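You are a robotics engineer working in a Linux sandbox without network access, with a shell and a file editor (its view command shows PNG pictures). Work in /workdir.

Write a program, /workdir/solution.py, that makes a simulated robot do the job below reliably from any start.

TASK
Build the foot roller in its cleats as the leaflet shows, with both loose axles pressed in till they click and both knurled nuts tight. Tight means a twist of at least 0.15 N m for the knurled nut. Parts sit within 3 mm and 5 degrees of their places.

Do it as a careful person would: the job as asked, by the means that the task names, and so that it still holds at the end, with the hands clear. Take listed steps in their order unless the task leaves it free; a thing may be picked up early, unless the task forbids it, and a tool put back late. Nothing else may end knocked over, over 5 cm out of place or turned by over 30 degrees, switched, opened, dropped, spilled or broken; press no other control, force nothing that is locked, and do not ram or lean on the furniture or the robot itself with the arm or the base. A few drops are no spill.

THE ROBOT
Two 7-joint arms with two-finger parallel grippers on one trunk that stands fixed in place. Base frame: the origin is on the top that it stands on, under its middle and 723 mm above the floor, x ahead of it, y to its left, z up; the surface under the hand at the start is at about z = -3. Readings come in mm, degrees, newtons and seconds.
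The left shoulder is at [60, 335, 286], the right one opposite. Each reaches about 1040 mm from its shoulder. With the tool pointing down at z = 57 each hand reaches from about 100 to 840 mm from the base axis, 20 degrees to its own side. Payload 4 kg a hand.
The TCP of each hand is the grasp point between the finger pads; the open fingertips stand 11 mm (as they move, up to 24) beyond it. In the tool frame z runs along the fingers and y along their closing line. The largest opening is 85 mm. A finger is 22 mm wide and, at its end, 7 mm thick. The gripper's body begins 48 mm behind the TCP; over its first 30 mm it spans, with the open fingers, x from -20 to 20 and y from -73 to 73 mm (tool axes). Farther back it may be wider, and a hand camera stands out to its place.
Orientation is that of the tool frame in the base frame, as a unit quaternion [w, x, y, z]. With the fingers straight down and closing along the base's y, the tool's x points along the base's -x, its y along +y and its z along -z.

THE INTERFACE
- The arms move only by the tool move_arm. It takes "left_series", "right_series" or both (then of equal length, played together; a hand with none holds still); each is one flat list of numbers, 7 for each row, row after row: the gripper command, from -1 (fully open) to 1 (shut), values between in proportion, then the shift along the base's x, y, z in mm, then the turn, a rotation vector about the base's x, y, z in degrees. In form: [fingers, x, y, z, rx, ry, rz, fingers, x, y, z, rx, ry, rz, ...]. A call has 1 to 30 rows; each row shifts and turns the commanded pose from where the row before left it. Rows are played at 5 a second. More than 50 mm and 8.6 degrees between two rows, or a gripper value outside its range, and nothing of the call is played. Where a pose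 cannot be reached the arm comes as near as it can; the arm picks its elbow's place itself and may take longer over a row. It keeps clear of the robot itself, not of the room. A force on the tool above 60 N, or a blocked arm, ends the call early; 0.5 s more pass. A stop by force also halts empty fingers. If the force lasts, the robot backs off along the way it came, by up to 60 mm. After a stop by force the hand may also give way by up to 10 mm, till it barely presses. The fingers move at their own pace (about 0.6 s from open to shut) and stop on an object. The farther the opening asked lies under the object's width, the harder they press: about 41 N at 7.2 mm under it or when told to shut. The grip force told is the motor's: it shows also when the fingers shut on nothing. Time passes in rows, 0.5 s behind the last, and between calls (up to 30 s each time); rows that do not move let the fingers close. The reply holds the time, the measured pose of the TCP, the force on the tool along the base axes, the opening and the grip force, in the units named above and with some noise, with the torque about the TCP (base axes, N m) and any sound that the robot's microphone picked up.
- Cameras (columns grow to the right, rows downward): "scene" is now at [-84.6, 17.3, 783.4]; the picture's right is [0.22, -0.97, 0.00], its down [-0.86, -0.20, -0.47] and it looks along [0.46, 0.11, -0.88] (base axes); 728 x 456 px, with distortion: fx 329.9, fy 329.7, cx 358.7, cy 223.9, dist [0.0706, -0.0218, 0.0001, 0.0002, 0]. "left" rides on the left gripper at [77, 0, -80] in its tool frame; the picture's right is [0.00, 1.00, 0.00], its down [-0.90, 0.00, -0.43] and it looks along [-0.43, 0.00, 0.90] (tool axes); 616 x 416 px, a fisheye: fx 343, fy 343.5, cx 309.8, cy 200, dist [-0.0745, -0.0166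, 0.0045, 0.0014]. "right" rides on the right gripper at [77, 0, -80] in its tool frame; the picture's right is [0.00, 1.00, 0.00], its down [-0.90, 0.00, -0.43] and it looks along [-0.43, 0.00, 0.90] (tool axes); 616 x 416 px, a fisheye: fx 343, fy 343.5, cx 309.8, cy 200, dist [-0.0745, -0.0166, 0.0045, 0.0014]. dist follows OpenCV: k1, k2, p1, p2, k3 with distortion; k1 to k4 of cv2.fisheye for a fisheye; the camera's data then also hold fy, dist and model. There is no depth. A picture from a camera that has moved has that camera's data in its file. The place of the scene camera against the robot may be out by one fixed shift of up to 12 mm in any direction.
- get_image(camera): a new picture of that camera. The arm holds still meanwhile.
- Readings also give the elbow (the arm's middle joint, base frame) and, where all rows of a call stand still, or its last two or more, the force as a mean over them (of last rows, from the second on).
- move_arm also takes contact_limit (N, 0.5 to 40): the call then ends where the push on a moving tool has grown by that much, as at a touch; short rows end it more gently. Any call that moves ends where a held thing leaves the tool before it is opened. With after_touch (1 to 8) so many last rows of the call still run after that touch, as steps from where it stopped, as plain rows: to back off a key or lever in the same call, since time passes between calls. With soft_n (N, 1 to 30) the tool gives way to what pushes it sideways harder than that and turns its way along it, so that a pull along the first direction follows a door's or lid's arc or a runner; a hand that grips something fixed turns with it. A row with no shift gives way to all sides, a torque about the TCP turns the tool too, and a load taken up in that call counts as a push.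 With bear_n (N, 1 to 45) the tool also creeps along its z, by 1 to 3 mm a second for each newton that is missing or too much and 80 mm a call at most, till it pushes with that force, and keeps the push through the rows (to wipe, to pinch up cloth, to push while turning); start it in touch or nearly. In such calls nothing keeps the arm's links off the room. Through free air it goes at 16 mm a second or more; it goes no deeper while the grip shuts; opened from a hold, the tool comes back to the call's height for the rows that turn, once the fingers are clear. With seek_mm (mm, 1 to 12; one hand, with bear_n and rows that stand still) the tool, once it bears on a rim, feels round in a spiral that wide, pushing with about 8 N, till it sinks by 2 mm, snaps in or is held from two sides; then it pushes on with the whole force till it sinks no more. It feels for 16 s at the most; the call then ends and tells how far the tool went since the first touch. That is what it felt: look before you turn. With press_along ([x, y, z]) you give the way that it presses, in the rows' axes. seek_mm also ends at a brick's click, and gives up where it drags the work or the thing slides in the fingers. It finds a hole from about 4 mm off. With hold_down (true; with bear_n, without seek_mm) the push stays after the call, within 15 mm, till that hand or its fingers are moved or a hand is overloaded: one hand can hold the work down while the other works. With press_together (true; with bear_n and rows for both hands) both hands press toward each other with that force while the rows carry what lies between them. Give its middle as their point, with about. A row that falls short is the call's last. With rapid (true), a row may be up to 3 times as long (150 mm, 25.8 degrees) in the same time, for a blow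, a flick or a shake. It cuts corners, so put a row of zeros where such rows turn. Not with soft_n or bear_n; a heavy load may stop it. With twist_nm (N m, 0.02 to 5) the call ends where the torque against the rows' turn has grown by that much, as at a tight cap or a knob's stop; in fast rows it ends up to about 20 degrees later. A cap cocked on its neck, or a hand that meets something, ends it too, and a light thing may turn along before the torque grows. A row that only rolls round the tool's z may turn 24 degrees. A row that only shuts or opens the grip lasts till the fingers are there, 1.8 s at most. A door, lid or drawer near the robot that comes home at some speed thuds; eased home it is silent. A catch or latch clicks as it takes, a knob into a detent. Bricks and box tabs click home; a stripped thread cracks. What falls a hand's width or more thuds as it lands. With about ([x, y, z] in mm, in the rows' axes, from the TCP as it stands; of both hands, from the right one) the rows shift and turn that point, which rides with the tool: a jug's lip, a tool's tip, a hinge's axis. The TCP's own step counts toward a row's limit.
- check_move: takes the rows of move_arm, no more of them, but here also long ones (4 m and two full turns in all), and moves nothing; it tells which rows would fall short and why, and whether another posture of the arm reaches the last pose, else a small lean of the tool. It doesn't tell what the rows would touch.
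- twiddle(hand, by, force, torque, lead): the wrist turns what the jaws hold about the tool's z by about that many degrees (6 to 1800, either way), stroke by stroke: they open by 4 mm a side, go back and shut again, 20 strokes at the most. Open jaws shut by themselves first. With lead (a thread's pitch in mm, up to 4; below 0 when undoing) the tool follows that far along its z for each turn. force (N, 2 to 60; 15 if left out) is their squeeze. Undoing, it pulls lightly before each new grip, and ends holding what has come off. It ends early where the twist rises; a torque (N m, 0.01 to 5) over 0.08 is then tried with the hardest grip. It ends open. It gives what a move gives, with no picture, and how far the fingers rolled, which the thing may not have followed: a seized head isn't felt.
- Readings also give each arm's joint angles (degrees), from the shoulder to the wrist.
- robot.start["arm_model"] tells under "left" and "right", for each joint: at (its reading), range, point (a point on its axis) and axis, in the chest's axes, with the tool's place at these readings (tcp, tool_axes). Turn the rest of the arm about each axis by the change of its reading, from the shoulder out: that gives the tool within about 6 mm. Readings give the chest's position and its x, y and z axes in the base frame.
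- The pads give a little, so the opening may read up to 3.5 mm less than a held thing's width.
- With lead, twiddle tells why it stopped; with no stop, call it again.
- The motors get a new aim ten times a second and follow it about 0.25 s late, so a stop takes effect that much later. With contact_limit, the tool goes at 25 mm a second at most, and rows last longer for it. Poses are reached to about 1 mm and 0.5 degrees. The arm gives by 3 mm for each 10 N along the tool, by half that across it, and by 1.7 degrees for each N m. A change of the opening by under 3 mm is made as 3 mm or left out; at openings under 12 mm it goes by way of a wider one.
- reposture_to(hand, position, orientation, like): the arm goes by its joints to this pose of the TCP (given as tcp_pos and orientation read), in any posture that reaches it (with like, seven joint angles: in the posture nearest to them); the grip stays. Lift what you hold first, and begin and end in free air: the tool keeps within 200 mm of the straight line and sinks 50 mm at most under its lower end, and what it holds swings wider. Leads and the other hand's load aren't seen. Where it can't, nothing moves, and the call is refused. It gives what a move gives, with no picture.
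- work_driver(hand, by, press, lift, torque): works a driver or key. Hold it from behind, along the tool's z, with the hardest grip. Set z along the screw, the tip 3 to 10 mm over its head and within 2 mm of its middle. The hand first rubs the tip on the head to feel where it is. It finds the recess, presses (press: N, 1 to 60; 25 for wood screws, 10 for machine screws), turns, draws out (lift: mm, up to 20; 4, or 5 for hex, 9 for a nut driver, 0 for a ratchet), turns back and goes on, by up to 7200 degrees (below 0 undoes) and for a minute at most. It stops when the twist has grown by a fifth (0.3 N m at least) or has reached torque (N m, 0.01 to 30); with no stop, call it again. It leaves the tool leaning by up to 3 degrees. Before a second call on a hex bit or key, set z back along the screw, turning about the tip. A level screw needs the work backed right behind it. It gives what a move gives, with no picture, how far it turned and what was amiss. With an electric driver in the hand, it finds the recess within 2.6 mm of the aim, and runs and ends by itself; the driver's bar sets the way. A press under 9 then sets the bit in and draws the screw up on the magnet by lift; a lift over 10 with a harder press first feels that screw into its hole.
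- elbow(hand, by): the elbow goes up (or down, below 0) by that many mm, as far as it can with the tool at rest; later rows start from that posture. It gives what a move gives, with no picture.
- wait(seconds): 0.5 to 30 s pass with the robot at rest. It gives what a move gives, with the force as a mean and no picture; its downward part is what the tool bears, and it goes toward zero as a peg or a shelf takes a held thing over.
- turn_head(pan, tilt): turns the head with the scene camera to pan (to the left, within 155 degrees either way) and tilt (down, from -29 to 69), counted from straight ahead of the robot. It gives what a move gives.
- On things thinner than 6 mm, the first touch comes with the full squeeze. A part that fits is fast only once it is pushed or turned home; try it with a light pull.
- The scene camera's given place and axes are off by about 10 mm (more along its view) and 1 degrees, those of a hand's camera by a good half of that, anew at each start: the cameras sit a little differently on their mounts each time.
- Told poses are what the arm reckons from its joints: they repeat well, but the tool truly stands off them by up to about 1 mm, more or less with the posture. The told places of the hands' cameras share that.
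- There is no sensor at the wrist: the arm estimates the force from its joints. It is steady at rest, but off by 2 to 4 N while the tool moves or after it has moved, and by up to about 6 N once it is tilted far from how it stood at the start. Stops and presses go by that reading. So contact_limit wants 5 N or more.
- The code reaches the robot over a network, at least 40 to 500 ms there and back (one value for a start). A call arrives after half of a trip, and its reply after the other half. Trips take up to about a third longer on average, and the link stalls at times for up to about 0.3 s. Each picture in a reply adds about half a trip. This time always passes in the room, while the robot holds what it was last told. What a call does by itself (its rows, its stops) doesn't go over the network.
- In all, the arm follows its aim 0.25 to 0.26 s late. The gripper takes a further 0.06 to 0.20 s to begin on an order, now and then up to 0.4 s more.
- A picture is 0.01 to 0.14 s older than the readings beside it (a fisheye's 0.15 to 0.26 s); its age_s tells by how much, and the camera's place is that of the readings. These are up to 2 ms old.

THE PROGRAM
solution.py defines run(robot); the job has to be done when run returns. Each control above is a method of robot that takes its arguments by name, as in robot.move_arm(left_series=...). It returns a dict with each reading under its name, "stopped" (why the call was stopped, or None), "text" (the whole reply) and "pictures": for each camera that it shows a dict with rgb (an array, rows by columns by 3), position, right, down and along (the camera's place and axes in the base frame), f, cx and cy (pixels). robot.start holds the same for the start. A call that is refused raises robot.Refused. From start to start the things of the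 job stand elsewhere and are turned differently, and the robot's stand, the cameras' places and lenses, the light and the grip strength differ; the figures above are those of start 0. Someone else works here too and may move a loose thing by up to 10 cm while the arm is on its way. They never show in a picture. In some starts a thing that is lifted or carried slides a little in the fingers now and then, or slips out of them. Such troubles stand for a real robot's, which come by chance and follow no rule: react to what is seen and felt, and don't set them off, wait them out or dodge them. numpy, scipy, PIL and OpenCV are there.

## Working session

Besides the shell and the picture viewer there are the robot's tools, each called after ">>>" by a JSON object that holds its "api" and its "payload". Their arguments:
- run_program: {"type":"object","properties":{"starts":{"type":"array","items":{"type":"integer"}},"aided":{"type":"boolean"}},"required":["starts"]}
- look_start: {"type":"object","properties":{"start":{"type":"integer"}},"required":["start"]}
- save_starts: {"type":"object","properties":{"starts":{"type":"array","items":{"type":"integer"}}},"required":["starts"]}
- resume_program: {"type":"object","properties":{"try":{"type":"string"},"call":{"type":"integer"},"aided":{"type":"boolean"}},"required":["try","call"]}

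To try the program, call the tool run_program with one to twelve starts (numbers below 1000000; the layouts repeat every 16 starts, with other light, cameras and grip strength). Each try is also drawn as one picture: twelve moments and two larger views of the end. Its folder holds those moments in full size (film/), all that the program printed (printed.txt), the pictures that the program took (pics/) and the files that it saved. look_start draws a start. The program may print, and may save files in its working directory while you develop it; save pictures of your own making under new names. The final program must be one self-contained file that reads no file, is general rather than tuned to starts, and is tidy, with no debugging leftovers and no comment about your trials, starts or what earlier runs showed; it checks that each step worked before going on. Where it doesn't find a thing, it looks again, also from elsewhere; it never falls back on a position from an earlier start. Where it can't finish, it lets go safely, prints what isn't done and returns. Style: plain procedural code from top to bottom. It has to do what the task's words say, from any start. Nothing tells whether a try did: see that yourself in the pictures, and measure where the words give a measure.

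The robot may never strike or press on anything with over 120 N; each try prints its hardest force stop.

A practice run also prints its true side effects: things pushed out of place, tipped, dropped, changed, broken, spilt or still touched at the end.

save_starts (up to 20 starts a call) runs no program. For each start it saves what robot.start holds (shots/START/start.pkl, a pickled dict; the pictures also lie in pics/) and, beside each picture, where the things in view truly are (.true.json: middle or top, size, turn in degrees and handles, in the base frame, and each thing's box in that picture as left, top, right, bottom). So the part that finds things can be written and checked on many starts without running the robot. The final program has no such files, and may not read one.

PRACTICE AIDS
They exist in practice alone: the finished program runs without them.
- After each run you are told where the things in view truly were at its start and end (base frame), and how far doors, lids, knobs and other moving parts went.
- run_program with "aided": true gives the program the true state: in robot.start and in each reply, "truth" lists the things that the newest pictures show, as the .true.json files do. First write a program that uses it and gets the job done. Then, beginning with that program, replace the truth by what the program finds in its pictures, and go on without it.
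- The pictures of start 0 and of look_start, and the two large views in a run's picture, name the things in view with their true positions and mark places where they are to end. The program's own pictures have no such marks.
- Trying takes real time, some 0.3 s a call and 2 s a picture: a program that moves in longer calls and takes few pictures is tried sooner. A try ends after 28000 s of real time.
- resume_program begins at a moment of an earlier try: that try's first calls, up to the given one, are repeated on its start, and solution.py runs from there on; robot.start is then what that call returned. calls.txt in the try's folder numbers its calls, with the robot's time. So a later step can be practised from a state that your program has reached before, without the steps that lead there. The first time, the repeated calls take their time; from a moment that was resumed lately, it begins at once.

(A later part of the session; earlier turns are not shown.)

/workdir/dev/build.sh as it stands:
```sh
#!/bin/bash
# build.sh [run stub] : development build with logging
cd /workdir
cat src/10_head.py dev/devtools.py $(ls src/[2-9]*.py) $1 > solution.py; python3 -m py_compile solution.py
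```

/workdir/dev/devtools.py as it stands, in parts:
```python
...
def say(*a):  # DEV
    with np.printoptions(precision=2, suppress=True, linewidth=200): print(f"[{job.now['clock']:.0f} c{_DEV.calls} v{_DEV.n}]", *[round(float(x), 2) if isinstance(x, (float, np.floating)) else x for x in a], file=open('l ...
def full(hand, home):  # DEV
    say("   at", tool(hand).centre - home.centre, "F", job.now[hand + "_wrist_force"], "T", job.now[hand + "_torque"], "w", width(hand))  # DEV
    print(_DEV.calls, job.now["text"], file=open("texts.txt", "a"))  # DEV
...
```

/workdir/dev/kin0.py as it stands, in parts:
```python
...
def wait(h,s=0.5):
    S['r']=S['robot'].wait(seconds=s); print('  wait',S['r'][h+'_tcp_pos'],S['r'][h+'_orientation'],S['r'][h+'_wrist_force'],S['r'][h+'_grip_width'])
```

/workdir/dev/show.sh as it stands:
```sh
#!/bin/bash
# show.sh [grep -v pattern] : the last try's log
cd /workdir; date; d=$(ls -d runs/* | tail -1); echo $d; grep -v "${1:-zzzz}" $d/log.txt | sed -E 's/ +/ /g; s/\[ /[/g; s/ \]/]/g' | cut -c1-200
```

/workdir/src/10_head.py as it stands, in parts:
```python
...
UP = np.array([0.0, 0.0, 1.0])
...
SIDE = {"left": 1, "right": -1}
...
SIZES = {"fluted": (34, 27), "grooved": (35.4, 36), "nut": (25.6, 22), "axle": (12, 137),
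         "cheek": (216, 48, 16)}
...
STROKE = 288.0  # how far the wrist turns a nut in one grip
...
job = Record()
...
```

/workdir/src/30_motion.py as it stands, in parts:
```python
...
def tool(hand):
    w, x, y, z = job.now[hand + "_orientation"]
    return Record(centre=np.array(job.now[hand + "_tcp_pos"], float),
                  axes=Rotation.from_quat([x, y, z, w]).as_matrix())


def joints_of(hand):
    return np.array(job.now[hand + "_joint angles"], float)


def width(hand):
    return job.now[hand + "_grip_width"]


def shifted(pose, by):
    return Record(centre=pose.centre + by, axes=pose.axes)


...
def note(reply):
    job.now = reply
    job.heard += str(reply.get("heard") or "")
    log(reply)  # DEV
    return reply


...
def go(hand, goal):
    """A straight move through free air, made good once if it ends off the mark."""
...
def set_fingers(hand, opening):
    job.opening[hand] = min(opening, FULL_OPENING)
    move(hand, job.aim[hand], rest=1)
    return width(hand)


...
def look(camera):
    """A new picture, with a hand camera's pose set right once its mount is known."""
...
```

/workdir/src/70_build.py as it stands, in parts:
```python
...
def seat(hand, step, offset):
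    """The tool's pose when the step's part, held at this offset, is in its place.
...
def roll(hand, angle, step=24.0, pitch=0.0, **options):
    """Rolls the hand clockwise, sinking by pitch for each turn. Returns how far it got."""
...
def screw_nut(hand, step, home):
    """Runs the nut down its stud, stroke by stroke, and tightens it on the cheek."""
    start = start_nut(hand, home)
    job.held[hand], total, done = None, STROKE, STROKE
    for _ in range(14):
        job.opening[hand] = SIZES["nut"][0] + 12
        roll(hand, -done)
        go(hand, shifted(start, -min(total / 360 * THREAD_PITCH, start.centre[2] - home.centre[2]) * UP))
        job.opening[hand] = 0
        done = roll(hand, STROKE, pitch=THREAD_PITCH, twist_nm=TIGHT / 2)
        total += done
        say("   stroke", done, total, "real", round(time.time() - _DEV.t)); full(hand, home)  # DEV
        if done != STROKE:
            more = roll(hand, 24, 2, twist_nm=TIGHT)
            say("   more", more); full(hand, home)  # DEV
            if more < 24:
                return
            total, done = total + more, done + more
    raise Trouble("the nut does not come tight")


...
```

```bash
cd /workdir && for s in 1 2 3 4; do echo == $s; grep -A30 "STEP 17" runs/018_start$s/log.txt | grep -v " seen " | sed -E 's/ +/ /g; s/\[ /[/g; s/ \]/]/g' | cut -c1-170 | head -16; ls runs/018_start$s/c*.pkl | sed 's/.*\/c//; s/.pkl//' | sort -n | tail -6 | tr '\n' ' '; done; cat dev/x1.py; echo; cat dev/x2.py
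```

```text
== 1
[882 c457 v99] STEP 17 nut 78.0 124 real 1051
[895 c464 v100] hover right nut [491.19 -299.56 10.17] moved [1.15 -0.6 -0.01] match 0.78 grow -0.05 grip 179.32 0 [0. 0. 20.81] 7.08
[901 c467 v100] held [-0.17 0.38 20.43] width 27.5 25.55 [0.7, -1.4, -0.4] 84.7
[916 c473 v102] ! {'stopped': 'stopped in row 13 (right hand): touch'}
[916 c473 v102] at [-0.12 -0.14 6.81] F [1.1, -2.1, 1.0] T [0.46, 0.25, -0.14] w 27.5
[919 c475 v102] STEP 18 nut -78.0 124 real 1116
[919 c475 v102] shift nut tilt 41.05 to [276.59 264.44 40.74] 59.32 -21.05
[934 c482 v103] hover left nut [229.03 465.08 15.04] moved [0.11 -0.35 0.] match 1.0 grow 0.44 grip 269.09 20 [-4. 0. 15.83] 3.17
[940 c485 v103] held [-3.33 0.04 16.15] width 27.2 25.55 [-0.1, -0.9, 2.7] 83.9
[942 c487 v104] refused left [-54.5 25.4 1.9 132. -17.8 40.8 -17.2] [-6.28 21.96 0. 136.07 -27.59 38.31 151.17]
[982 c500 v105] hover right nut [276.43 260.82 24.52] moved [1.6 -1.11 -0.01] match 0.94 grow -0.11 grip 179.32 0 [0. 0. 20.81] 7.46
[988 c503 v105] held [0.27 -0.11 21.08] width 27.2 25.55 [0.1, -0.8, 0.0] 84.7
[993 c506 v106] ! {'stopped': 'stopped (right hand): the held thing left the tool', 'heard': 'thud', 'stopped (right hand)': 'the held thing left the tool'}
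[993 c506 v106] TROUBLE the right arm was stopped (stopped (right hand): the held thing left the tool; the commanded pose is now the measured one)
[995 c507 v106] off the mark [-1.51 1.48 -2.48] [0.15 0.52 0.12]
[1055 c546 v118] shift nut tilt 87.39 to [400.24 181. 39.78] 59.32 -42.39
454 457 472 475 506 572 == 2
[765 c396 v85] STEP 17 nut 78.0 124 real 1039
[772 c400 v86] hover left nut [383.02 258.09 16.18] moved [1.35 -0.21 -0.01] match 0.62 grow -0.07 grip 170.66 0 [0. 0. 20.8] 7.1
[778 c403 v86] held [-0.24 0.19 20.52] width 27.6 25.52 [1.3, -1.5, 1.0] 97.7
[792 c409 v88] ! {'stopped': 'stopped in row 12 (left hand): touch'}
[792 c409 v88] at [0.43 0.42 8.38] F [0.7, -1.5, 1.6] T [0.29, 0.26, 0.08] w 27.6
[795 c411 v88] STEP 18 nut -78.0 124 real 1118
[802 c414 v89] hover left nut [446.73 -239.91 15.97] moved [-0.05 0.03 -0.] match 0.84 grow 0.05 grip 170.66 0 [0. 0. 20.8] 6.89
[808 c417 v89] held [-0.34 0.21 21.23] width 27.6 25.52 [0.0, -0.3, 1.7] 97.7
[819 c422 v91] ! {'stopped': 'stopped in row 12 (left hand): touch'}
[819 c422 v91] at [0.24 0.33 7.98] F [1.4, -1.0, 0.5] T [0.35, 0.14, 0.2] w 27.6
[822 c424 v91] DONE real 1184
381 393 396 408 411 421 == 3
[690 c376 v81] STEP 17 nut 78.0 124 real 846
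[703 c383 v82] hover right nut [508.79 -250.88 0.28] moved [-0.24 -0.37 -0.] match 0.86 grow 0.09 grip 175.99 0 [0. 0. 20.37] 6.34
[708 c386 v82] held [-0.28 0.38 20.12] width 26.5 24.34 [2.1, 1.5, 0.2] 96.5
[723 c392 v84] ! {'stopped': 'stopped in row 13 (right hand): touch'}
[723 c392 v84] at [-0.3 0.09 6.2] F [0.9, 0.8, 0.2] T [-0.07, 0.34, 0.24] w 26.5
[725 c394 v84] STEP 18 nut -78.0 124 real 912
[725 c394 v84] shift nut tilt 24.51 to [461.49 291.41 29.96] 295.99 -44.51
[735 c397 v85] hover right nut [509.31 340.98 12.38] moved [-1.61 -1.44 0.] match 0.92 grow 0.13 grip 231.14 -20 [-4. 0. 18.91] 2.42
[740 c400 v85] held [-3.97 -0.23 18.8] width 26.1 24.34 [1.2, 1.3, -1.2] 96.3
[766 c413 v87] hover left nut [456.64 307.91 13.66] moved [-0.86 7.1 -0.01] match 0.78 grow -0.1 grip 175.99 0 [0. 0. 20.37] 6.42
[772 c416 v87] held [-0.06 0.01 20.34] width 26.5 24.34 [-2.0, -0.4, -0.6] 96.4
[786 c422 v89] ! {'stopped': 'stopped in row 13 (left hand): touch'}
[786 c422 v89] at [0.22 0.41 6.48] F [0.7, 1.2, 0.2] T [-0.08, -0.07, -0.11] w 26.5
[788 c424 v89] DONE real 1047
361 373 376 391 394 421 == 4
[786 c423 v87] STEP 17 nut 78.0 124 real 915
[792 c427 v88] hover left nut [417.74 370.09 13.6] moved [1.11 0.02 -0.01] match 0.92 grow -0.06 grip 171.78 0 [0. 0. 20.22] 5.67
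[798 c430 v88] held [0.03 -0.08 20.] width 26.1 23.94 [1.3, -0.4, 1.9] 62.4
[813 c436 v90] ! {'stopped': 'stopped in row 12 (left hand): touch'}
[813 c436 v90] at [0.05 0.72 8.17] F [0.4, -0.1, 2.6] T [0.17, -0.06, 0.02] w 26.1
[815 c438 v90] STEP 18 nut -78.0 124 real 988
[824 c442 v91] hover left nut [488.91 -233.76 0.53] moved [1.1 -0.79 -0.01] match 0.69 grow -0.05 grip 171.78 0 [0. 0. 20.22] 5.68
[829 c445 v91] held [0.26 0.11 20.37] width 26.1 23.94 [-0.6, -0.5, 3.1] 63.0
[841 c451 v93] ! {'stopped': 'stopped in row 11 (left hand): touch'}
[841 c451 v93] at [-0.1 0.67 8.4] F [-0.9, 1.1, 1.9] T [0.07, -0.07, 0.03] w 26.1
[844 c453 v93] DONE real 1058
408 420 423 435 438 450 hand="left"; step=job.steps[0]; home=seat(hand,step,job.held[hand].centre)
def rows(grip, turn, dz=0, per=24, **o):
    n=int(np.ceil(abs(turn)/per)); g=1-2*grip/85.2
    t=time.time()
    r=note(job.robot.move_arm(left_series=[float(x) for x in [g,0,0,0,0,0,0]+[g,0,0,dz/n,0,0,-turn/n]*n],**o))
    say("roll",turn,"j",r["left_joint angles"][2],r["left_joint angles"][6],"real",round(time.time()-t)); full(hand,home)
    return r["stopped"]
d=(home.centre-tool(hand).centre)*[1,1,0]
note(job.robot.move_arm(left_series=[1.0,*map(float,d),0,0,0])); full(hand,home)
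rows(0,150-job.now["left_joint angles"][6],-0.5)
for k in range(8):
    rows(38,-150-job.now["left_joint angles"][6]); look(hand)
    if rows(0,300,-1.04,twist_nm=0.2): break
rows(38,-150-job.now["left_joint angles"][6]); look(hand)
job.steps.clear()

def info(h,a,b):
    a=np.array(a);b=np.array(b); P=[arm_pose(h,a+t*(b-a)) for t in np.linspace(0,1,30)]; C=np.array([p.centre for p in P])
    d=unit(C[-1]-C[0]); t=np.clip((C-C[0])@d,0,length(C[-1]-C[0])); dev=length(C-C[0]-t[:,None]*d).max()
    tl=[angle_between(p.axes[2],P[0].axes[2]) for p in P]
    return [int(x) for x in [dev,max(tl),tl[-1],C[0,2],C[-1,2],np.abs(b-a).max()]]
def T(hand,*qs):
    for q in qs:
        q=np.array(q,float); q0=np.array(job.now[hand+"_joint angles"],float); c=job.robot.wait(seconds=0.5)["clock"]
        if not swing_is_clear(hand,q0,q): continue
        if swing(hand,arm_pose(hand,q),q):
            d=(np.array(job.now[hand+"_joint angles"])-q).round()
            say("ok",info(hand,q0,q),int(np.abs(d).max()),job.now["clock"]-c)
        else: say("NO",info(hand,q0,q))
S=[31.5,0,0,103,0,77,55]
fetch("fluted",["left"]); rise("left",300)
rng=np.random.default_rng(1); n=0
for k in range(6000):
    g=Record(centre=from_frame(job.mat,[*rng.uniform(-1,1,2)*(job.mat.half+40),rng.uniform(70,110)]),axes=tool_axes(rng.uniform(0,360),rng.choice([-60,-45,45,30,-65,-55])))
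    q=posture("left",g)
    if q is not None and can_stand("left",g,85) and swing_is_clear("left",np.array(job.now["left_joint angles"],float),q):
        T("left",q); n+=1
        if n%3==0: T("left",S)
        if n>=20: break
job.steps.clear()
```

```bash
cd /workdir && python3 - <<'E'
s=open('src/70_build.py').read()
s=s.replace('''    job.held[hand], total, done = None, STROKE, STROKE
    for _ in range(14):
        job.opening[hand] = SIZES["nut"][0] + 12
''','''    job.held[hand], total, done, across_knurls = None, STROKE, STROKE, width(hand)
    for _ in range(14):
        job.opening[hand] = across_knurls + 10
''').replace('''        job.opening[hand] = 0
        done = roll''','''        job.opening[hand] = across_knurls - 2.5
        done = roll''')
open('src/70_build.py','w').write(s)
d=open('dev/devtools.py').read()
d=d.replace('''"w", width(hand))  # DEV''','''"w", width(hand), "g", job.now[hand + "_finger_force"], "j7", joints_of(hand)[6])  # DEV''')
open('dev/devtools.py','w').write(d)
E
cat > dev/x1.py <<'E'
hand=[h for h in SIDE if job.held[h] is not None][0]; step=job.steps[0]; home=seat(hand,step,job.held[hand].centre)
try:
    screw_nut(hand,step,home)
    note(job.robot.wait(seconds=0.5)); full(hand,home)
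    w=width(hand)
    set_fingers(hand,w+10); full(hand,home); look(hand)
    roll(hand,-SIDE[hand]*joints_of(hand)[6]); full(hand,home)
    r=note(job.robot.twiddle(hand=hand,by=30,lead=1.25,torque=0.3)); say(r["text"][:400]); full(hand,home); job.aim[hand]=tool(hand)
    set_fingers(hand,0); full(hand,home)
    for k in range(14):
        roll(hand,0.5 if k<8 else 3,3); full(hand,home)
        if "crack" in job.heard: break
    set_fingers(hand,w+10); full(hand,home)
    go(hand,shifted(job.aim[hand],60*UP)); look(hand)
except Trouble as t: say("TROUBLE",t)
job.steps.clear()
E
echo '{"state":"018_start2/c408.pkl","exec":"x1.py"}' > dev/conf.json; dev/build.sh; sed -n 406,410p runs/018_start2/calls.txt | cut -c1-150; grep -n -i twiddle runs/01[0-6]*/texts.txt | head -3 | cut -c1-600; grep -h twiddle runs/0*/trace.txt | head -3 | cut -c1-300
```

```text
406 784.1 s reposture_to
407 788.6 s reposture_to
408 788.9 s get_image
409 792.2 s move_arm
410 793.6 s move_arm
468 873.1 twiddle {'hand': 'left', 'by': 1800, 'lead': 1.25, 'torque': 0.25} left [397.2, 171.6, 178.8] [-0.9, 0.3, -1.2] [-0.11, -0.21, 0.12] 40.5 [-25.0, 52.9, -91.0, 110.3, 54.8, 78.2, 175.2] None
```

>>> {"api": "resume_program", "payload": {"try": "018_start2", "call": 408, "aided": true}}

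```text
start 2: the program ran to its end; ended at 969 s after 61 calls; force stops 0; side effects: none; picture: runs/019_start2/film.png
truly, at the start (base frame, mm): fluted roller middle [314.0, 451.0, 19.0], turned 123.0 degrees; fluted roller middle [389.0, 380.0, 19.0], turned 131.0 degrees; fluted roller middle [253.0, 5.0, 19.0], turned 120.0 degrees; fluted roller middle [515.0, 364.0, 19.0], turned -12.0 degrees; fluted roller middle [476.0, 468.0, 9.0], turned 176.0 degrees; fluted roller middle [504.0, 225.0, 19.0], turned -93.0 degrees; fluted roller middle [439.0, 231.0, 19.0], turned 94.0 degrees; fluted roller middle [345.0, -26.0, 19.0], turned 1.0 degrees; grooved roller middle [145.0, -257.0, 24.0], turned -151.0 degrees; grooved roller middle [135.0, -20.0, 9.0], turned 91.0 degrees; grooved roller middle [169.0, -109.0, 24.0], turned 67.0 degrees; grooved roller middle [307.0, -333.0, 24.0], turned 99.0 degrees; grooved roller middle [304.0, -217.0, 24.0], turned 9.0 degrees; grooved roller middle [286.0, -397.0, 24.0], turned -159.0 degrees; drilled cheek middle [338.0, 174.0, 14.0], turned -9.0 degrees; wooden axle middle [415.0, -217.0, 74.0], turned -99.0 degrees
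truly, at the end (base frame, mm): fluted roller middle [347.0, 67.0, 89.0], turned 132.0 degrees; fluted roller middle [346.0, 66.0, 35.0], turned 165.0 degrees; fluted roller middle [296.0, 76.0, 89.0], turned -13.0 degrees; fluted roller middle [296.0, 76.0, 62.0], turned -96.0 degrees; fluted roller middle [347.0, 66.0, 62.0], turned 91.0 degrees; fluted roller middle [295.0, 76.0, 35.0], turned -3.0 degrees; grooved roller middle [397.0, 57.0, 75.0], turned -100.0 degrees; grooved roller middle [245.0, 85.0, 75.0], turned 66.0 degrees; grooved roller middle [244.0, 85.0, 40.0], turned 97.0 degrees; grooved roller middle [397.0, 57.0, 40.0], turned 8.0 degrees; drilled cheek middle [322.0, 71.0, 137.0], turned -10.0 degrees; wooden axle middle [347.0, 66.0, 78.0], turned -100.0 degrees; wooden axle middle [295.0, 75.0, 78.0], turned -100.0 degrees; knurled nut middle [398.0, 57.0, 156.0], turned -141.0 degrees; knurled nut middle [446.0, -240.0, 16.0], turned 16.0 degrees; foot roller frame middle [321.0, 71.0, 81.0], turned -10.0 degrees
```

```bash
cd /workdir && dev/show.sh; grep -i -A3 "roll" runs/019_start2/log.txt | head -8
```

```text
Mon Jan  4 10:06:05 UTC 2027
runs/019_start2
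[794 c410 v0] ! {'stopped': 'stopped in row 13 (left hand): touch'}
[794 c410 v0] at [0.53 0.52 8.38] F [0.7, -1.0, -0.2] T [0.09, 0.4, 0.13] w 27.6 g 97.3 j7 -142.8
[799 c411 v0] at [-0.27 -0.28 7.28] F [-2.5, 0.0, -1.2] T [-0.22, -0.37, 0.04] w 27.6 g 97.9 j7 91.3
[810 c416 v0] ! {'stopped': 'stopped in row 11 (left hand): touch'}
[828 c417 v0] ! {'the left tool went since the first touch': [3.8, -0.4, 0.6]}
[828 c417 v0] at [4.23 -0.18 8.98] F [-5.4, 1.0, 9.9] T [0.16, 0.38, 0.06] w 27.6 g 97.8 j7 -95.5
[833 c418 v0] at [3.13 -0.68 7.88] F [-4.8, 0.4, 6.6] T [0.32, 0.43, 0.05] w 27.6 g 98.2 j7 94.3
[835 c419 v0] ! {'stopped': 'stopped in row 5 (left hand): touch'}
[835 c419 v0] at [3.03 -0.78 7.98] F [-2.9, -0.9, -0.8] T [0.28, 0.2, 0.07] w 27.6 g 97.5 j7 94.5
[841 c421 v0] off the mark [2. -0.6 0.4] [0.82 -0.05 0.]
[846 c423 v0] stroke 288.0 576.0 real 1612
[846 c423 v0] at [2.33 -0.18 7.68] F [-2.8, 1.3, 2.0] T [0.13, 0.39, 0.12] w 27.3 g 26.6 j7 94.8
[861 c426 v0] stroke 288.0 864.0 real 1742
[861 c426 v0] at [2.63 0.22 5.88] F [-1.2, -0.6, -1.0] T [0.07, 0.45, 0.05] w 27.6 g 35.0 j7 95.2
[873 c429 v0] stroke 288.0 1152.0 real 1848
[873 c429 v0] at [2.13 -0.08 5.18] F [-3.4, -0.8, 3.8] T [0.34, 0.27, 0.11] w 27.6 g 15.8 j7 94.6
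[884 c432 v0] stroke 288.0 1440.0 real 1941
[884 c432 v0] at [3.13 -0.18 3.78] F [-3.2, 1.7, 3.2] T [0.13, 0.18, 0.02] w 28.1 g 34.8 j7 95.0
[895 c435 v0] stroke 288.0 1728.0 real 2021
[895 c435 v0] at [2.33 0.32 2.58] F [-3.0, -0.4, 2.4] T [0.31, 0.35, 0.01] w 27.6 g 24.7 j7 94.9
[907 c438 v0] stroke 288.0 2016.0 real 2107
[907 c438 v0] at [3.13 0.02 1.58] F [-5.3, 1.2, 1.3] T [0.1, 0.42, 0.11] w 27.3 g 26.1 j7 94.6
[913 c440 v0] off the mark [0.3 -0.5 -1.5] [-0.25 0.05 -0.09]
[920 c442 v0] stroke 288.0 2304.0 real 2211
[920 c442 v0] at [2.43 0.62 1.88] F [-2.6, -1.8, 2.0] T [0.37, 0.39, 0.04] w 27.6 g 26.9 j7 94.3
[929 c445 v0] ! {'stopped': 'stopped in row 7 (left hand): the torque grew by the amount asked'}
[929 c445 v0] stroke 69.5 2373.5 real 2260
[929 c445 v0] at [1.33 -0.38 1.08] F [-1.5, 2.0, 1.2] T [-0.13, 0.37, -0.07] w 27.6 g 23.9 j7 -23.0
[932 c446 v0] ! {'stopped': 'stopped in row 7 (left hand): the torque grew by the amount asked'}
[932 c446 v0] more 6.4
[932 c446 v0] at [0.33 0.12 0.68] F [-3.2, 1.0, 0.5] T [0.05, 0.0, 0.15] w 27.6 g 24.0 j7 -16.6
[933 c447 v0] at [0.13 0.22 0.68] F [-3.2, 1.1, 0.1] T [0.08, 0.07, 0.16] w 27.6 g 24.3 j7 -16.6
[934 c448 v0] at [1.23 0.02 0.48] F [-1.0, 0.0, 0.6] T [-0.1, -0.18, 0.1] w 37.2 g 0.5 j7 -16.5
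[936 c450 v1] at [1.03 0.32 0.58] F [-1.4, -2.3, -0.1] T [0.39, -0.1, 0.03] w 37.2 g 0.1 j7 -7.3
[947 c451 v1] ! {'stopped': 'the twist at the wrist rose to the torque asked for', 'fingers rolled': 2.0, 'strokes': 2}
[947 c451 v1] clock: 947.4
left_tcp_pos: [398.2, 57.2, 177.5]
left_orientation: [-0.008, 0.926, -0.379, 0.006]
left_wrist_force: [-0.8, 0.2, 0.1]
left_mean force: [-0.85, 0.1, 0.03]
left_torque: [0.04, 0.03, -0.02]
left_grip_width: 41.1
left_finger_force: 0.1
left_joint angles: [29.6, 25.6, -14.0, 100.1, 8.6, 55.0, -2.7]
left_elbow: [220.0, 246.1, 666.0]
right_tcp_pos: [547.6, -307.1, 735.2]
right_orientation: 
[947 c451 v1] at [1.03 -0.98 0.88] F [-0.8, 0.2, 0.1] T [0.04, 0.03, -0.02] w 41.1 g 0.1 j7 -2.7
[949 c452 v1] at [1.03 -0.98 0.88] F [-1.0, 0.2, 0.4] T [0.04, 0.03, -0.03] w 27.6 g 97.9 j7 -2.8
[950 c453 v1] at [1.03 -0.98 0.88] F [-1.0, -0.1, 0.2] T [0.05, 0.03, 0.19] w 27.6 g 97.5 j7 -2.7
[951 c454 v1] at [1.03 -1.08 0.88] F [-1.0, -0.5, 0.3] T [0.03, 0.06, 0.41] w 27.6 g 98.1 j7 -2.5
[952 c455 v1] at [0.93 -1.18 0.98] F [-1.3, -0.7, 0.3] T [0.02, 0.06, 0.48] w 27.6 g 97.7 j7 -2.4
[954 c456 v1] at [0.93 -1.28 0.98] F [-1.5, -0.9, 0.1] T [0.01, 0.07, 0.77] w 27.6 g 97.3 j7 -2.2
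[955 c457 v1] at [0.93 -1.18 0.98] F [-1.5, -0.9, 0.6] T [0.04, 0.08, 1.1] w 27.6 g 97.3 j7 -2.1
[956 c458 v1] at [0.93 -1.18 0.98] F [-1.8, -1.1, 0.4] T [0.05, 0.04, 1.37] w 27.6 g 97.3 j7 -2.0
[957 c459 v1] at [0.93 -1.08 0.98] F [-1.8, -1.1, 0.4] T [0.03, 0.08, 1.68] w 27.6 g 97.8 j7 -1.9
[958 c460 v1] at [0.93 -0.98 0.98] F [-1.9, -1.2, 0.3] T [0.0, 0.05, 1.93] w 27.6 g 97.6 j7 -1.7
[960 c461 v1] at [1.13 -1.38 0.98] F [-0.8, -1.9, 0.4] T [-0.3, 0.09, 2.01] w 28.1 g 97.8 j7 0.9
[961 c462 v1] at [1.23 -1.48 0.98] F [-0.4, -1.6, -0.1] T [-0.29, 0.27, 1.93] w 28.1 g 97.8 j7 3.9
[962 c463 v1] at [1.13 -1.68 1.18] F [-0.5, -2.3, 0.0] T [-0.1, 0.1, 1.73] w 27.6 g 97.7 j7 6.4
[963 c464 v1] at [0.93 -1.38 1.18] F [-0.3, -3.0, 0.3] T [-0.07, 0.32, 1.38] w 27.6 g 97.4 j7 9.7
[964 c465 v1] at [0.73 -1.28 1.18] F [0.2, -1.8, 0.3] T [0.05, 0.32, 1.29] w 27.3 g 97.7 j7 12.9
[965 c466 v1] at [0.73 -1.28 1.18] F [1.7, -3.3, 0.7] T [-0.04, 0.31, 1.32] w 27.3 g 97.7 j7 15.4
[967 c467 v1] at [0.73 -1.28 1.18] F [1.0, -0.9, 1.3] T [0.14, 0.11, 0.11] w 37.7 g 0.0 j7 16.9
[968 c469 v2] DONE real 2546
[947 c451 v1]       ! {'stopped': 'the twist at the wrist rose to the torque asked for', 'fingers rolled': 2.0, 'strokes': 2}
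[947 c451 v1] clock: 947.4
left_tcp_pos: [398.2, 57.2, 177.5]
left_orientation: [-0.008, 0.926, -0.379, 0.006]
```

```bash
cd /workdir && awk '{print}' runs/019_start2/trace.txt | sed -E 's/ +/ /g; s/, / /g' | cut -c1-190 | sed -n '1,24p'
```

```text
409 790.2 real 992 wait {'seconds': 0.5} right [547.6 -307.1 735.2] [-1.4 0.9 -1.2] [-0.21 -0.13 -0.31] 49.9 [1.3 -3.0 -0.7 55.0 -0.8 70.0 -68.5] None
410 793.6 real 1023 move_arm {'contact_limit': 8} left [397.7 58.7 185.0] [0.7 -1.0 -0.2] [0.09 0.4 0.13] 27.6 [39.2 24.3 1.0 99.5 -0.7 56.5 -142.8] stopped in row 13 (left hand): the force 
411 798.9 real 1109 move_arm {'twist_nm': 0.175} left [396.9 57.9 183.9] [-2.5 0.0 -1.2] [-0.22 -0.37 0.04] 27.6 [-5.0 57.9 -89.3 98.2 58.0 84.9 91.3] None
412 800.6 real 1131 move_arm {'contact_limit': 7} left [397.0 58.3 189.1] [-2.1 -0.7 -6.6] [-0.05 -0.22 0.03] 27.6 [-4.9 57.3 -89.4 97.6 57.4 85.4 91.6] None
413 805.3 real 1218 move_arm {} left [397.8 57.8 191.5] [0.8 -0.7 -0.5] [0.12 0.32 0.17] 27.6 [86.1 50.3 88.2 100.5 -50.9 82.3 -94.2] None
414 806.3 real 1227 move_arm {} left [397.4 58.1 200.4] [0.6 -0.6 -1.5] [0.17 0.17 -0.03] 27.6 [86.9 49.4 89.0 100.0 -50.0 82.6 -94.8] None
415 807.3 real 1229 move_arm {} left [397.4 58.3 200.1] [0.7 -0.6 -1.6] [0.18 0.17 -0.03] 27.6 [86.8 49.5 89.0 100.1 -50.0 82.6 -94.8] None
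416 810.2 real 1247 move_arm {'contact_limit': 8} left [397.6 58.7 185.0] [0.2 -0.1 1.6] [0.03 0.15 0.08] 27.6 [86.0 50.4 87.5 101.3 -51.2 81.1 -93.9] stopped in row 11 (left hand): the forc
417 827.5 real 1428 move_arm {'bear_n': 10 'seek_mm': 4} left [401.4 58.0 185.6] [-5.4 1.0 9.9] [0.16 0.38 0.06] 27.6 [84.2 49.6 85.1 99.5 -50.0 81.4 -95.5] None
418 832.9 real 1497 move_arm {'twist_nm': 0.175} left [400.3 57.5 184.5] [-4.8 0.4 6.6] [0.32 0.43 0.05] 27.6 [-5.0 56.0 -86.4 97.0 55.4 82.9 94.3] None
419 835.0 real 1512 move_arm {'contact_limit': 7} left [400.2 57.4 184.6] [-2.9 -0.9 -0.8] [0.28 0.2 0.07] 27.6 [-4.9 55.9 -86.2 97.0 55.4 82.9 94.5] stopped in row 5 (left hand): the force 
420 839.8 real 1541 move_arm {} left [403.3 57.1 185.2] [-0.1 -0.5 -0.2] [0.12 0.06 0.03] 38.0 [85.3 54.5 91.3 99.8 -54.2 85.7 -92.3] None
421 840.8 real 1541 move_arm {} left [403.4 57.4 185.0] [-0.1 -0.5 -0.4] [0.1 0.11 0.08] 38.0 [85.2 54.4 91.2 99.7 -54.1 85.7 -92.0] None
422 841.7 real 1542 move_arm {} left [401.9 58.2 184.8] [1.9 -1.0 -0.1] [0.23 0.31 0.07] 38.0 [84.4 54.1 90.6 99.7 -54.2 86.3 -91.6] None
423 846.5 real 1612 move_arm {'twist_nm': 0.175} left [399.5 58.0 184.3] [-2.8 1.3 2.0] [0.13 0.39 0.12] 27.3 [-6.0 54.8 -85.6 98.2 54.7 80.5 94.8] None
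424 852.1 real 1633 move_arm {} left [401.5 58.3 183.3] [-0.5 0.4 1.9] [-0.06 0.12 0.09] 37.7 [84.4 52.8 88.9 99.9 -53.1 84.6 -92.7] None
425 853.1 real 1634 move_arm {} left [401.5 57.7 183.0] [-1.9 0.2 1.8] [-0.09 -0.23 -0.01] 37.7 [84.2 52.7 88.6 99.7 -53.1 84.7 -92.6] None
426 861.1 real 1742 move_arm {'twist_nm': 0.175} left [399.8 58.4 182.5] [-1.2 -0.6 -1.0] [0.07 0.45 0.05] 27.6 [-6.1 54.2 -84.6 98.3 54.1 79.4 95.2] None
427 865.9 real 1752 move_arm {} left [401.2 57.6 182.8] [0.7 -0.9 0.3] [-0.05 0.1 0.11] 38.0 [84.7 54.8 91.2 99.8 -54.6 86.6 -91.5] None
428 866.8 real 1753 move_arm {} left [401.0 58.0 182.4] [0.6 -1.1 0.3] [-0.07 0.15 0.06] 38.0 [84.5 54.8 91.0 99.7 -54.6 86.7 -91.2] None
429 872.9 real 1848 move_arm {'twist_nm': 0.175} left [399.3 58.1 181.8] [-3.4 -0.8 3.8] [0.34 0.27 0.11] 27.6 [-6.0 54.7 -85.2 98.5 54.8 79.9 94.6] None
430 878.3 real 1864 move_arm {} left [402.2 57.4 181.4] [-1.3 -0.4 1.3] [0.01 -0.18 0.15] 37.7 [84.4 53.3 89.1 100.1 -53.8 84.7 -92.5] None
431 879.3 real 1865 move_arm {} left [401.9 57.4 181.3] [-1.1 -1.7 1.6] [0.2 -0.05 0.19] 37.7 [84.2 53.1 88.9 100.0 -53.7 84.7 -92.2] None
432 884.3 real 1941 move_arm {'twist_nm': 0.175} left [400.3 58.0 180.4] [-3.2 1.7 3.2] [0.13 0.18 0.02] 28.1 [-5.8 54.0 -84.0 98.5 54.2 79.0 95.0] None
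```

View /workdir/runs/019_start2/film.png

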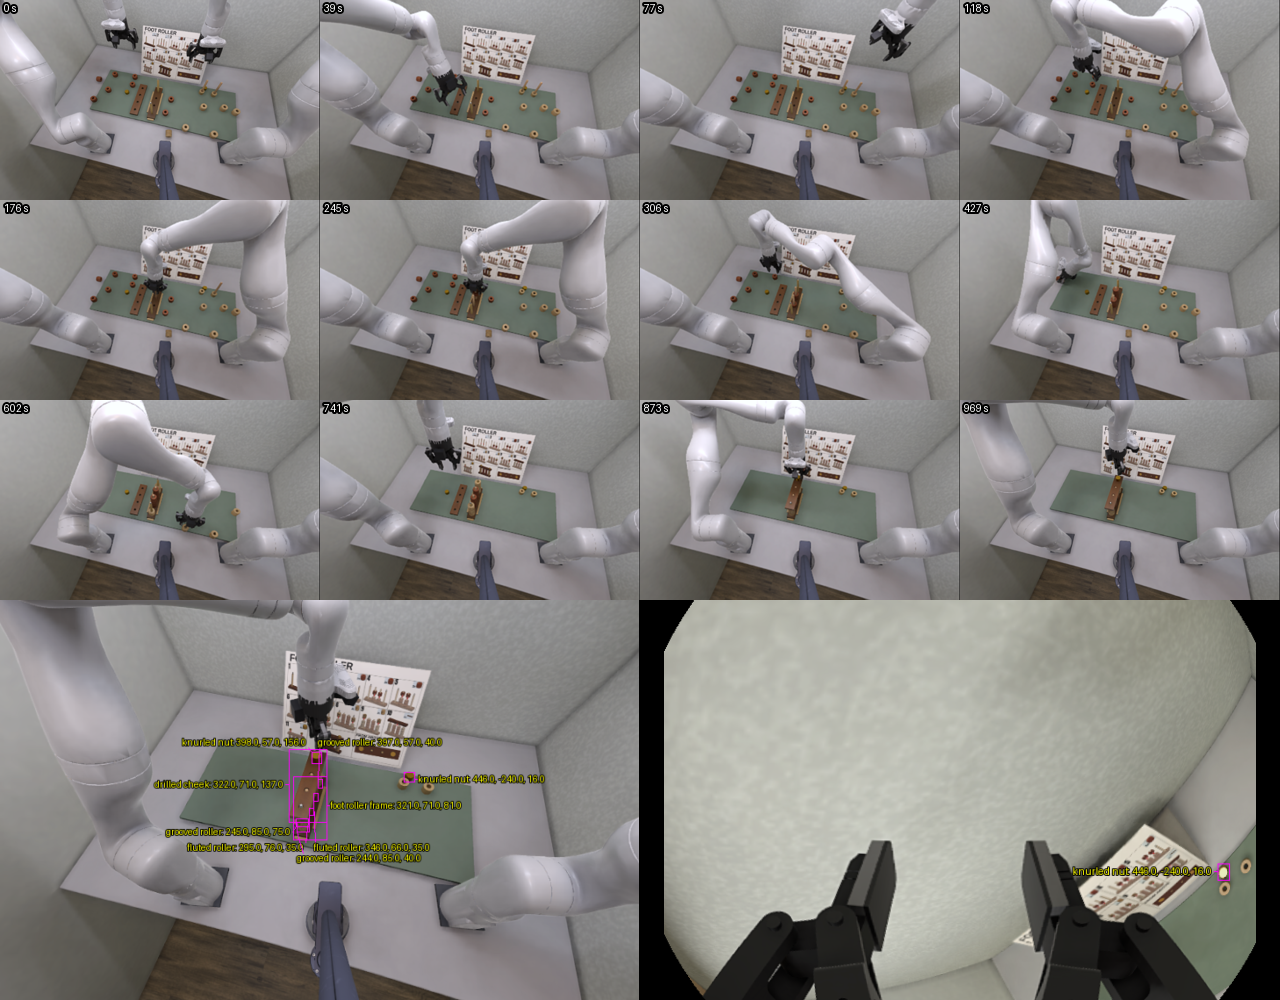

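```bash
cd /workdir && for r in 014 015 016; do echo == $r; sed -E 's/ +/ /g; s/, / /g' runs/${r}_start0/trace.txt | cut -c1-170 | tail -12; done 2>/dev/null | head -42
```

```text
== 014
93 161.3 real 9 wait {'seconds': 0.5} right [238.7 -278.3 309.8] [1.2 -0.2 0.1] [0.1 0.1 0.01] 85.2 [37.0 -17.9 14.4 119.9 4.3 77.4 -29.8] None
94 167.5 real 14 reposture_to {'hand': 'right'} right [363.0 -287.7 326.4] [-0.6 0.2 0.4] [-0.16 -0.11 -0.02] 85.2 [16.4 -0.2 8.5 103.2 0.2 77.1 78.0] None
95 172.6 real 18 reposture_to {'hand': 'right'} right [385.4 -242.3 85.9] [-2.9 0.3 -0.7] [-0.13 -0.38 0.04] 85.2 [67.0 56.1 -1.8 137.5 81.6 63.9 164.8] None
96 177.7 real 22 reposture_to {'hand': 'right'} right [362.9 -287.4 326.5] [0.1 -1.8 -0.8] [0.33 -0.05 -0.09] 85.2 [13.1 -0.3 5.4 103.3 -0.1 76.8 78.3] None
97 182.6 real 26 reposture_to {'hand': 'right'} right [385.4 -242.4 85.1] [-3.8 -0.6 0.0] [-0.13 -0.41 0.11] 85.2 [66.7 56.4 -2.2 137.4 81.6 64.4 139.9] None
98 187.4 real 30 reposture_to {'hand': 'right'} right [363.2 -287.3 326.5] [-0.7 1.6 0.1] [-0.22 -0.23 -0.06] 85.2 [12.9 -0.2 5.1 103.2 0.1 76.9 78.4] None
99 192.5 real 37 reposture_to {'hand': 'right'} right [434.9 -210.2 122.2] [-1.1 -1.6 0.1] [-0.02 -0.16 0.01] 85.2 [62.6 49.0 -0.7 132.9 84.7 66.4 160.6] stopped (right h
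== 015
129 346.9 real 147 reposture_to {'hand': 'left'} left [355.5 26.0 105.7] [-1.1 -0.3 1.1] [0.16 -0.04 0.12] 85.2 [13.4 36.5 -1.8 126.1 -77.1 45.1 154.8] None
130 349.1 real 149 reposture_to {'hand': 'left'} left [369.1 1.6 115.3] [-0.6 -0.7 0.0] [-0.02 -0.09 -0.07] 85.2 [16.5 42.0 -2.8 105.6 -51.3 58.3 142.1] None
131 351.8 real 151 reposture_to {'hand': 'left'} left [293.9 95.9 83.4] [-1.6 -1.3 -0.8] [-0.04 -0.03 -0.26] 85.2 [20.5 60.3 -3.7 85.1 -21.8 90.6 162.4] None
132 358.0 real 156 reposture_to {'hand': 'left'} left [321.1 170.3 326.2] [-0.1 0.7 -1.5] [-0.07 -0.1 0.15] 85.2 [32.0 0.0 0.8 103.0 0.1 77.0 55.4] None
133 362.9 real 160 reposture_to {'hand': 'left'} left [297.5 -106.1 112.1] [-1.5 1.5 0.1] [-0.05 -0.21 0.13] 85.2 [34.2 46.8 -3.2 94.0 -47.2 62.8 135.7] None
134 372.9 real 167 reposture_to {'hand': 'left'} left [176.3 -154.8 118.0] [-0.8 0.8 -0.2] [-0.07 -0.09 0.08] 85.2 [49.9 40.5 -0.6 108.7 -65.0 50.9 -41.4] None
135 374.9 real 169 reposture_to {'hand': 'left'} left [128.9 -182.6 100.7] [-1.2 1.5 -1.4] [-0.32 -0.17 0.03] 85.2 [64.4 40.3 -0.8 99.0 -42.8 46.1 -64.2] None
136 381.7 real 174 reposture_to {'hand': 'left'} left [321.6 170.2 326.4] [-2.4 -1.3 -1.2] [0.17 -0.36 0.07] 85.2 [30.2 0.1 -0.7 102.9 -0.3 77.1 55.6] None
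137 387.9 real 178 reposture_to {'hand': 'left'} left [379.6 388.6 116.9] [-1.0 -0.9 0.7] [0.14 -0.14 0.02] 85.2 [-29.6 45.8 -0.5 95.0 -19.7 81.0 161.6] None
138 399.9 real 188 reposture_to {'hand': 'left'} left [495.7 338.8 118.1] [2.1 0.3 1.1] [0.1 0.32 -0.03] 85.2 [-14.3 24.4 1.7 129.8 -81.5 21.4 -59.2] None
139 406.7 real 193 reposture_to {'hand': 'left'} left [526.4 312.8 113.9] [-1.5 0.1 -0.2] [0.04 -0.22 -0.08] 85.2 [19.0 41.8 -1.2 92.0 31.8 63.4 47.5] None
140 409.3 real 196 reposture_to {'hand': 'left'} left [320.4 169.4 326.1] [1.0 0.6 -1.0] [-0.09 0.17 -0.02] 85.2 [27.8 0.0 -3.7 103.1 0.2 76.8 54.8] None
== 016
134 261.5 real 124 wait {'seconds': 0.5} right [545.7 -283.9 735.8] [-3.3 -0.8 -1.6] [-0.05 -0.63 -0.25] 85.2 [11.4 -3.2 5.5 55.2 0.6 69.9 -30.3] None
135 267.5 real 131 reposture_to {'hand': 'left'} left [219.1 -114.7 92.8] [-2.6 0.4 1.3] [0.08 -0.3 0.21] 34.5 [35.8 51.8 -0.4 109.4 -71.2 64.1 159.4] None
136 268.7 real 132 wait {'seconds': 0.5} right [545.7 -284.0 735.8] [-3.4 -0.9 -1.5] [-0.05 -0.63 -0.26] 85.2 [11.4 -3.2 5.5 55.2 0.6 69.9 -30.3] None
137 270.8 real 135 reposture_to {'hand': 'left'} left [380.0 -13.8 112.4] [-1.6 -1.0 -0.9] [0.0 -0.05 0.14] 34.5 [19.1 46.0 -2.8 96.0 -45.1 64.7 139.3] None
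138 272.5 real 137 wait {'seconds': 0.5} right [545.7 -284.0 735.8] [-3.4 -0.8 -1.6] [-0.07 -0.63 -0.27] 85.2 [11.4 -3.2 5.5 55.2 0.6 69.9 -30.3] None
139 273.7 real 139 reposture_to {'hand': 'left'} left [369.6 1.9 115.4] [-0.4 -1.7 -0.2] [0.24 -0.05 -0.01] 34.5 [16.2 42.1 -3.3 105.3 -50.7 58.3 141.3] None
140 274.7 real 140 wait {'seconds': 0.5} right [545.7 -284.0 735.8] [-3.4 -0.7 -1.4] [-0.06 -0.63 -0.28] 85.2 [11.4 -3.2 5.5 55.2 0.6 69.9 -30.3] None
141 279.9 real 146 reposture_to {'hand': 'left'} left [321.6 169.7 326.1] [-1.2 0.6 -2.3] [-0.07 -0.15 0.05] 34.5 [30.8 0.2 -0.5 102.8 0.0 77.1 55.1] None
142 281.0 real 147 wait {'seconds': 0.5} right [545.7 -284.0 735.8] [-3.5 -0.9 -1.7] [-0.05 -0.67 -0.26] 85.2 [11.4 -3.2 5.5 55.2 0.6 69.9 -30.3] None
143 288.5 real 156 reposture_to {'hand': 'left'} left [510.1 19.3 112.4] [1.3 -0.1 0.4] [-0.01 0.2 0.13] 34.5 [33.6 40.9 -1.1 135.7 -0.4 -51.5 0.7] None
144 289.6 real 157 wait {'seconds': 0.5} right [545.7 -284.0 735.8] [-3.4 -0.8 -1.5] [-0.06 -0.63 -0.28] 85.2 [11.4 -3.2 5.5 55.2 0.6 69.9 -30.3] None
145 294.8 real 163 reposture_to {'hand': 'left'} left [254.2 -1.6 106.7] [2.1 -0.3 -1.1] [-0.05 0.14 -0.3] 34.5 [9.8 51.9 -3.6 138.8 87.1 -62.3 11.9] None
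```

```bash
cd /workdir && for r in 012 013; do echo == $r; sed -E 's/ +/ /g; s/, / /g; s/real [0-9]+ //' runs/${r}_start0/trace.txt | cut -c1-170 | grep -B4 -A3 -E "twiddle|twist" | head -16; done 2>/dev/null | head -34
```

```text
== 012
464 805.3 reposture_to {'hand': 'left'} left [396.9 170.2 199.2] [0.0 1.6 -0.6] [-0.16 0.09 0.01] 26.4 [26.1 15.8 1.3 109.5 -0.6 54.4 -17.7] None
465 806.0 move_arm {} left [396.9 170.2 199.0] [0.0 1.5 -0.6] [-0.16 0.09 0.0] 26.4 [26.1 15.9 1.4 109.5 -0.6 54.4 -17.7] None
466 None get_image {'camera': 'left'} right None None None None None None
467 809.0 move_arm {'contact_limit': 7} left [398.3 170.0 182.8] [-0.1 0.0 1.9] [0.08 -0.15 -0.04] 26.4 [26.0 17.5 1.3 110.9 -0.6 51.5 -17.6] stopped in row 11 (left hand
468 873.1 twiddle {'hand': 'left' 'by': 1800 'lead': 1.25 'torque': 0.25} left [397.2 171.6 178.8] [-0.9 0.3 -1.2] [-0.11 -0.21 0.12] 40.5 [-25.0 52.9 -91.0 110.3 54.8 78
469 874.1 move_arm {} left [397.3 171.6 178.8] [-0.9 0.4 -1.3] [-0.12 -0.2 0.12] 37.5 [-25.0 52.9 -91.0 110.3 54.8 78.2 175.2] None
470 875.2 move_arm {} left [397.0 171.9 214.4] [-0.9 0.7 -2.2] [-0.14 -0.12 0.0] 37.5 [-25.7 53.2 -97.2 106.8 53.3 85.0 175.3] None
471 880.4 reposture_to {'hand': 'left'} left [522.6 174.3 736.0] [1.4 0.7 -0.2] [0.03 -0.01 0.07] 37.5 [10.0 -2.9 -7.2 54.9 -1.4 69.9 121.1] None
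== 013
469 875.9 move_arm {} left [396.8 170.6 179.1] [-1.0 1.8 0.7] [-0.11 0.0 0.02] 26.4 [-25.0 53.8 -91.8 110.0 55.0 79.0 174.5] None
470 877.0 move_arm {} left [396.9 170.2 179.2] [-1.6 1.8 0.1] [-0.12 -0.12 0.03] 26.4 [-24.9 48.7 -86.6 110.1 51.4 73.9 153.6] None
471 882.1 move_arm {} left [396.8 170.2 178.0] [-1.6 0.3 -1.3] [0.06 -0.29 0.04] 37.5 [78.3 54.7 99.6 112.9 -54.1 84.8 -35.6] None
472 None get_image {'camera': 'left'} right None None None None None None
473 887.2 move_arm {'twist_nm': 0.2} left [397.9 170.3 177.3] [-5.0 1.3 -0.2] [-0.12 0.01 0.01] 26.4 [-24.3 58.6 -96.3 110.2 58.6 83.9 142.9] None
474 891.9 move_arm {} left [397.4 170.1 177.7] [-1.8 -0.4 -0.8] [0.05 -0.34 0.07] 38.1 [78.7 49.2 94.1 112.8 -50.7 78.8 -33.1] None
475 None get_image {'camera': 'left'} right None None None None None None
476 896.7 move_arm {'twist_nm': 0.2} left [397.6 170.5 176.6] [-5.0 1.0 -0.1] [-0.04 -0.1 0.02] 26.7 [-23.2 64.2 -101.7 110.5 62.2 90.0 145.6] None
477 901.4 move_arm {} left [397.8 169.8 175.7] [-1.0 -0.6 -0.7] [0.01 -0.1 0.22] 38.1 [78.4 48.4 92.7 112.8 -50.1 77.7 -29.5] None
478 None get_image {'camera': 'left'} right None None None None None None
479 906.3 move_arm {'twist_nm': 0.2} left [397.6 170.3 175.7] [-2.4 0.6 3.0] [-0.17 0.1 0.05] 26.4 [-23.2 63.9 -101.2 110.5 62.0 89.7 150.3] None
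480 910.8 move_arm {} left [397.0 168.9 174.7] [-1.0 0.9 -0.1] [-0.16 -0.03 0.14] 38.1 [78.4 51.1 95.3 112.9 -52.0 80.4 -27.7] None
481 None get_image {'camera': 'left'} right None None None None None None
482 915.7 move_arm {'twist_nm': 0.2} left [397.5 170.2 173.6] [-2.2 -0.2 -1.2] [0.13 0.11 -0.06] 26.4 [-23.2 63.0 -99.9 110.4 61.5 88.4 150.6] None
483 920.3 move_arm {} left [397.3 170.0 173.2] [-0.6 0.1 -0.8] [0.07 -0.18 0.07] 38.4 [78.5 48.4 92.4 113.1 -50.3 77.2 -29.9] None
484 None get_image {'camera': 'left'} right None None None None None None
```

```bash
cd /workdir && for s in 1 2 3 4; do echo == $s; awk '/STEP 0 /{p=1} /STEP 2 /{p=0} p' runs/018_start$s/log.txt | grep -vE "hover|held|STEP" | sed -E 's/ +/ /g; s/\[ /[/g; s/ \]/]/g' | cut -c1-130; done; grep -h -A2 "bear_n': 45}" runs/018_start2/trace.txt | sed -E 's/ +/ /g; s/, / /g; s/real [0-9]+ //' | cut -c1-130
```

```text
== 1
[173 c94 v27] at [-0.12 -0.42 1.47] F [-0.7, -2.0, -0.7] T [0.49, 0.05, -0.02] w 11.9
[175 c95 v27] ! {'heard': 'snap'}
[175 c95 v27] at [1.18 0.88 -2.83] F [-5.7, -10.7, 42.3] T [-0.37, 0.12, 0.0] w 11.9
[179 c97 v27] off the mark [-0.7 -0.9 -21.81] [-0.11 0.34 0.11]
[206 c111 v30] at [-0.05 -0.16 2.01] F [-0.4, -0.4, 0.5] T [0.28, 0.06, -0.19] w 11.9
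[209 c112 v30] ! {'heard': 'snap'}
[209 c112 v30] at [1.05 1.24 -2.09] F [-4.7, -10.2, 43.4] T [-0.37, -0.06, -0.14] w 11.9
[213 c114 v30] off the mark [-1.2 -1.2 -20.61] [-0.11 0.34 0.]
== 2
[176 c96 v27] at [0.55 0.49 2.22] F [-0.2, 0.8, 0.2] T [-0.09, -0.03, 0.25] w 12.0
[178 c97 v27] ! {'heard': 'snap'}
[178 c97 v27] at [0.95 1.19 0.22] F [-6.3, -8.8, 44.5] T [-0.58, 0.41, 0.16] w 12.0
[182 c99 v27] off the mark [-0.4 -1.2 -24.3] [-0.37 -0.31 0.]
[208 c113 v30] at [0.31 0.01 1.44] F [0.0, 1.1, 0.3] T [0.08, 0.03, 0.16] w 12.0
[211 c114 v30] ! {'heard': 'snap'}
[211 c114 v30] at [1.01 1.61 0.04] F [-4.4, -8.4, 44.0] T [-0.59, 0.46, 0.09] w 12.0
[215 c116 v30] off the mark [-1.2 -1.5 -23.] [0. 0. 0.]
== 3
[172 c93 v27] at [0.11 -0.29 1.64] F [0.7, 0.4, 0.1] T [0.01, 0.11, 0.17] w 11.3
[174 c94 v27] ! {'heard': 'snap'}
[174 c94 v27] at [0.71 1.21 -0.36] F [-8.2, -9.7, 45.4] T [-0.86, 0.37, 0.08] w 11.3
[178 c96 v27] off the mark [-0.1 -1.3 -24.23] [-0.24 -0.34 -0.]
[200 c109 v30] at [0.34 0.06 2.53] F [0.7, 0.1, -0.6] T [-0.16, 0.18, 0.18] w 11.3
[202 c110 v30] ! {'heard': 'snap'}
[202 c110 v30] at [0.44 1.36 -0.37] F [-5.8, -10.2, 44.5] T [-0.9, 0.4, 0.21] w 11.3
[206 c112 v30] off the mark [0.2 -1.8 -24.23] [-0.24 -0.34 -0.]
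== 4
[171 c97 v27] at [0.17 0.19 1.58] F [0.4, -0.2, -0.6] T [0.04, 0.14, -0.07] w 11.3
[174 c98 v27] ! {'heard': 'snap'}
[174 c98 v27] at [0.57 1.29 -0.02] F [-6.6, -11.1, 44.5] T [-0.84, 0.6, 0.05] w 11.3
[178 c100 v27] off the mark [-0.4 -1.2 -25.59] [-0.12 -0.11 -0.]
[202 c114 v30] at [-0.07 -0.19 1.44] F [-0.3, -0.1, -1.0] T [-0.25, 0.13, 0.0] w 11.3
[205 c115 v30] ! {'heard': 'snap'}
[205 c115 v30] at [0.43 1.21 0.04] F [-5.9, -11.8, 45.6] T [-0.87, 0.56, -0.11] w 11.3
[209 c117 v30] off the mark [-0.9 -1.2 -25.09] [-0.24 -0.1 -0.]
97 178.2 move_arm {'bear_n': 45} right [348.0 67.9 105.4] [-6.3 -8.8 44.5] [-0.58 0.41 0.16] 12.0 [53.2 37.4 -1.1 93.4 0.8 49.5 -6
98 180.5 move_arm {} right [347.6 67.6 105.6] [-0.6 1.6 -0.8] [-0.25 -0.05 0.22] 25.5 [53.3 37.3 -1.1 93.6 0.8 49.4 -63.9] None
99 182.3 move_arm {} right [347.6 66.7 186.2] [0.8 0.8 -1.5] [-0.03 -0.05 0.18] 25.5 [53.2 30.6 -1.1 88.4 0.6 60.8 -63.8] None
--
114 210.9 move_arm {'bear_n': 45} right [296.5 76.8 105.6] [-4.4 -8.4 44.0] [-0.59 0.46 0.09] 12.0 [59.4 35.2 -0.2 97.9 0.0 47.2 -
115 213.2 move_arm {} right [296.2 76.5 105.8] [0.4 0.5 -0.4] [0.08 0.11 0.05] 25.5 [59.5 35.0 -0.2 98.1 0.0 47.0 -68.8] None
116 215.1 move_arm {} right [295.3 75.3 187.5] [0.2 -0.6 -1.2] [0.24 0.05 0.08] 25.5 [59.5 28.2 -0.2 92.4 -0.1 59.5 -68.8] None
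```

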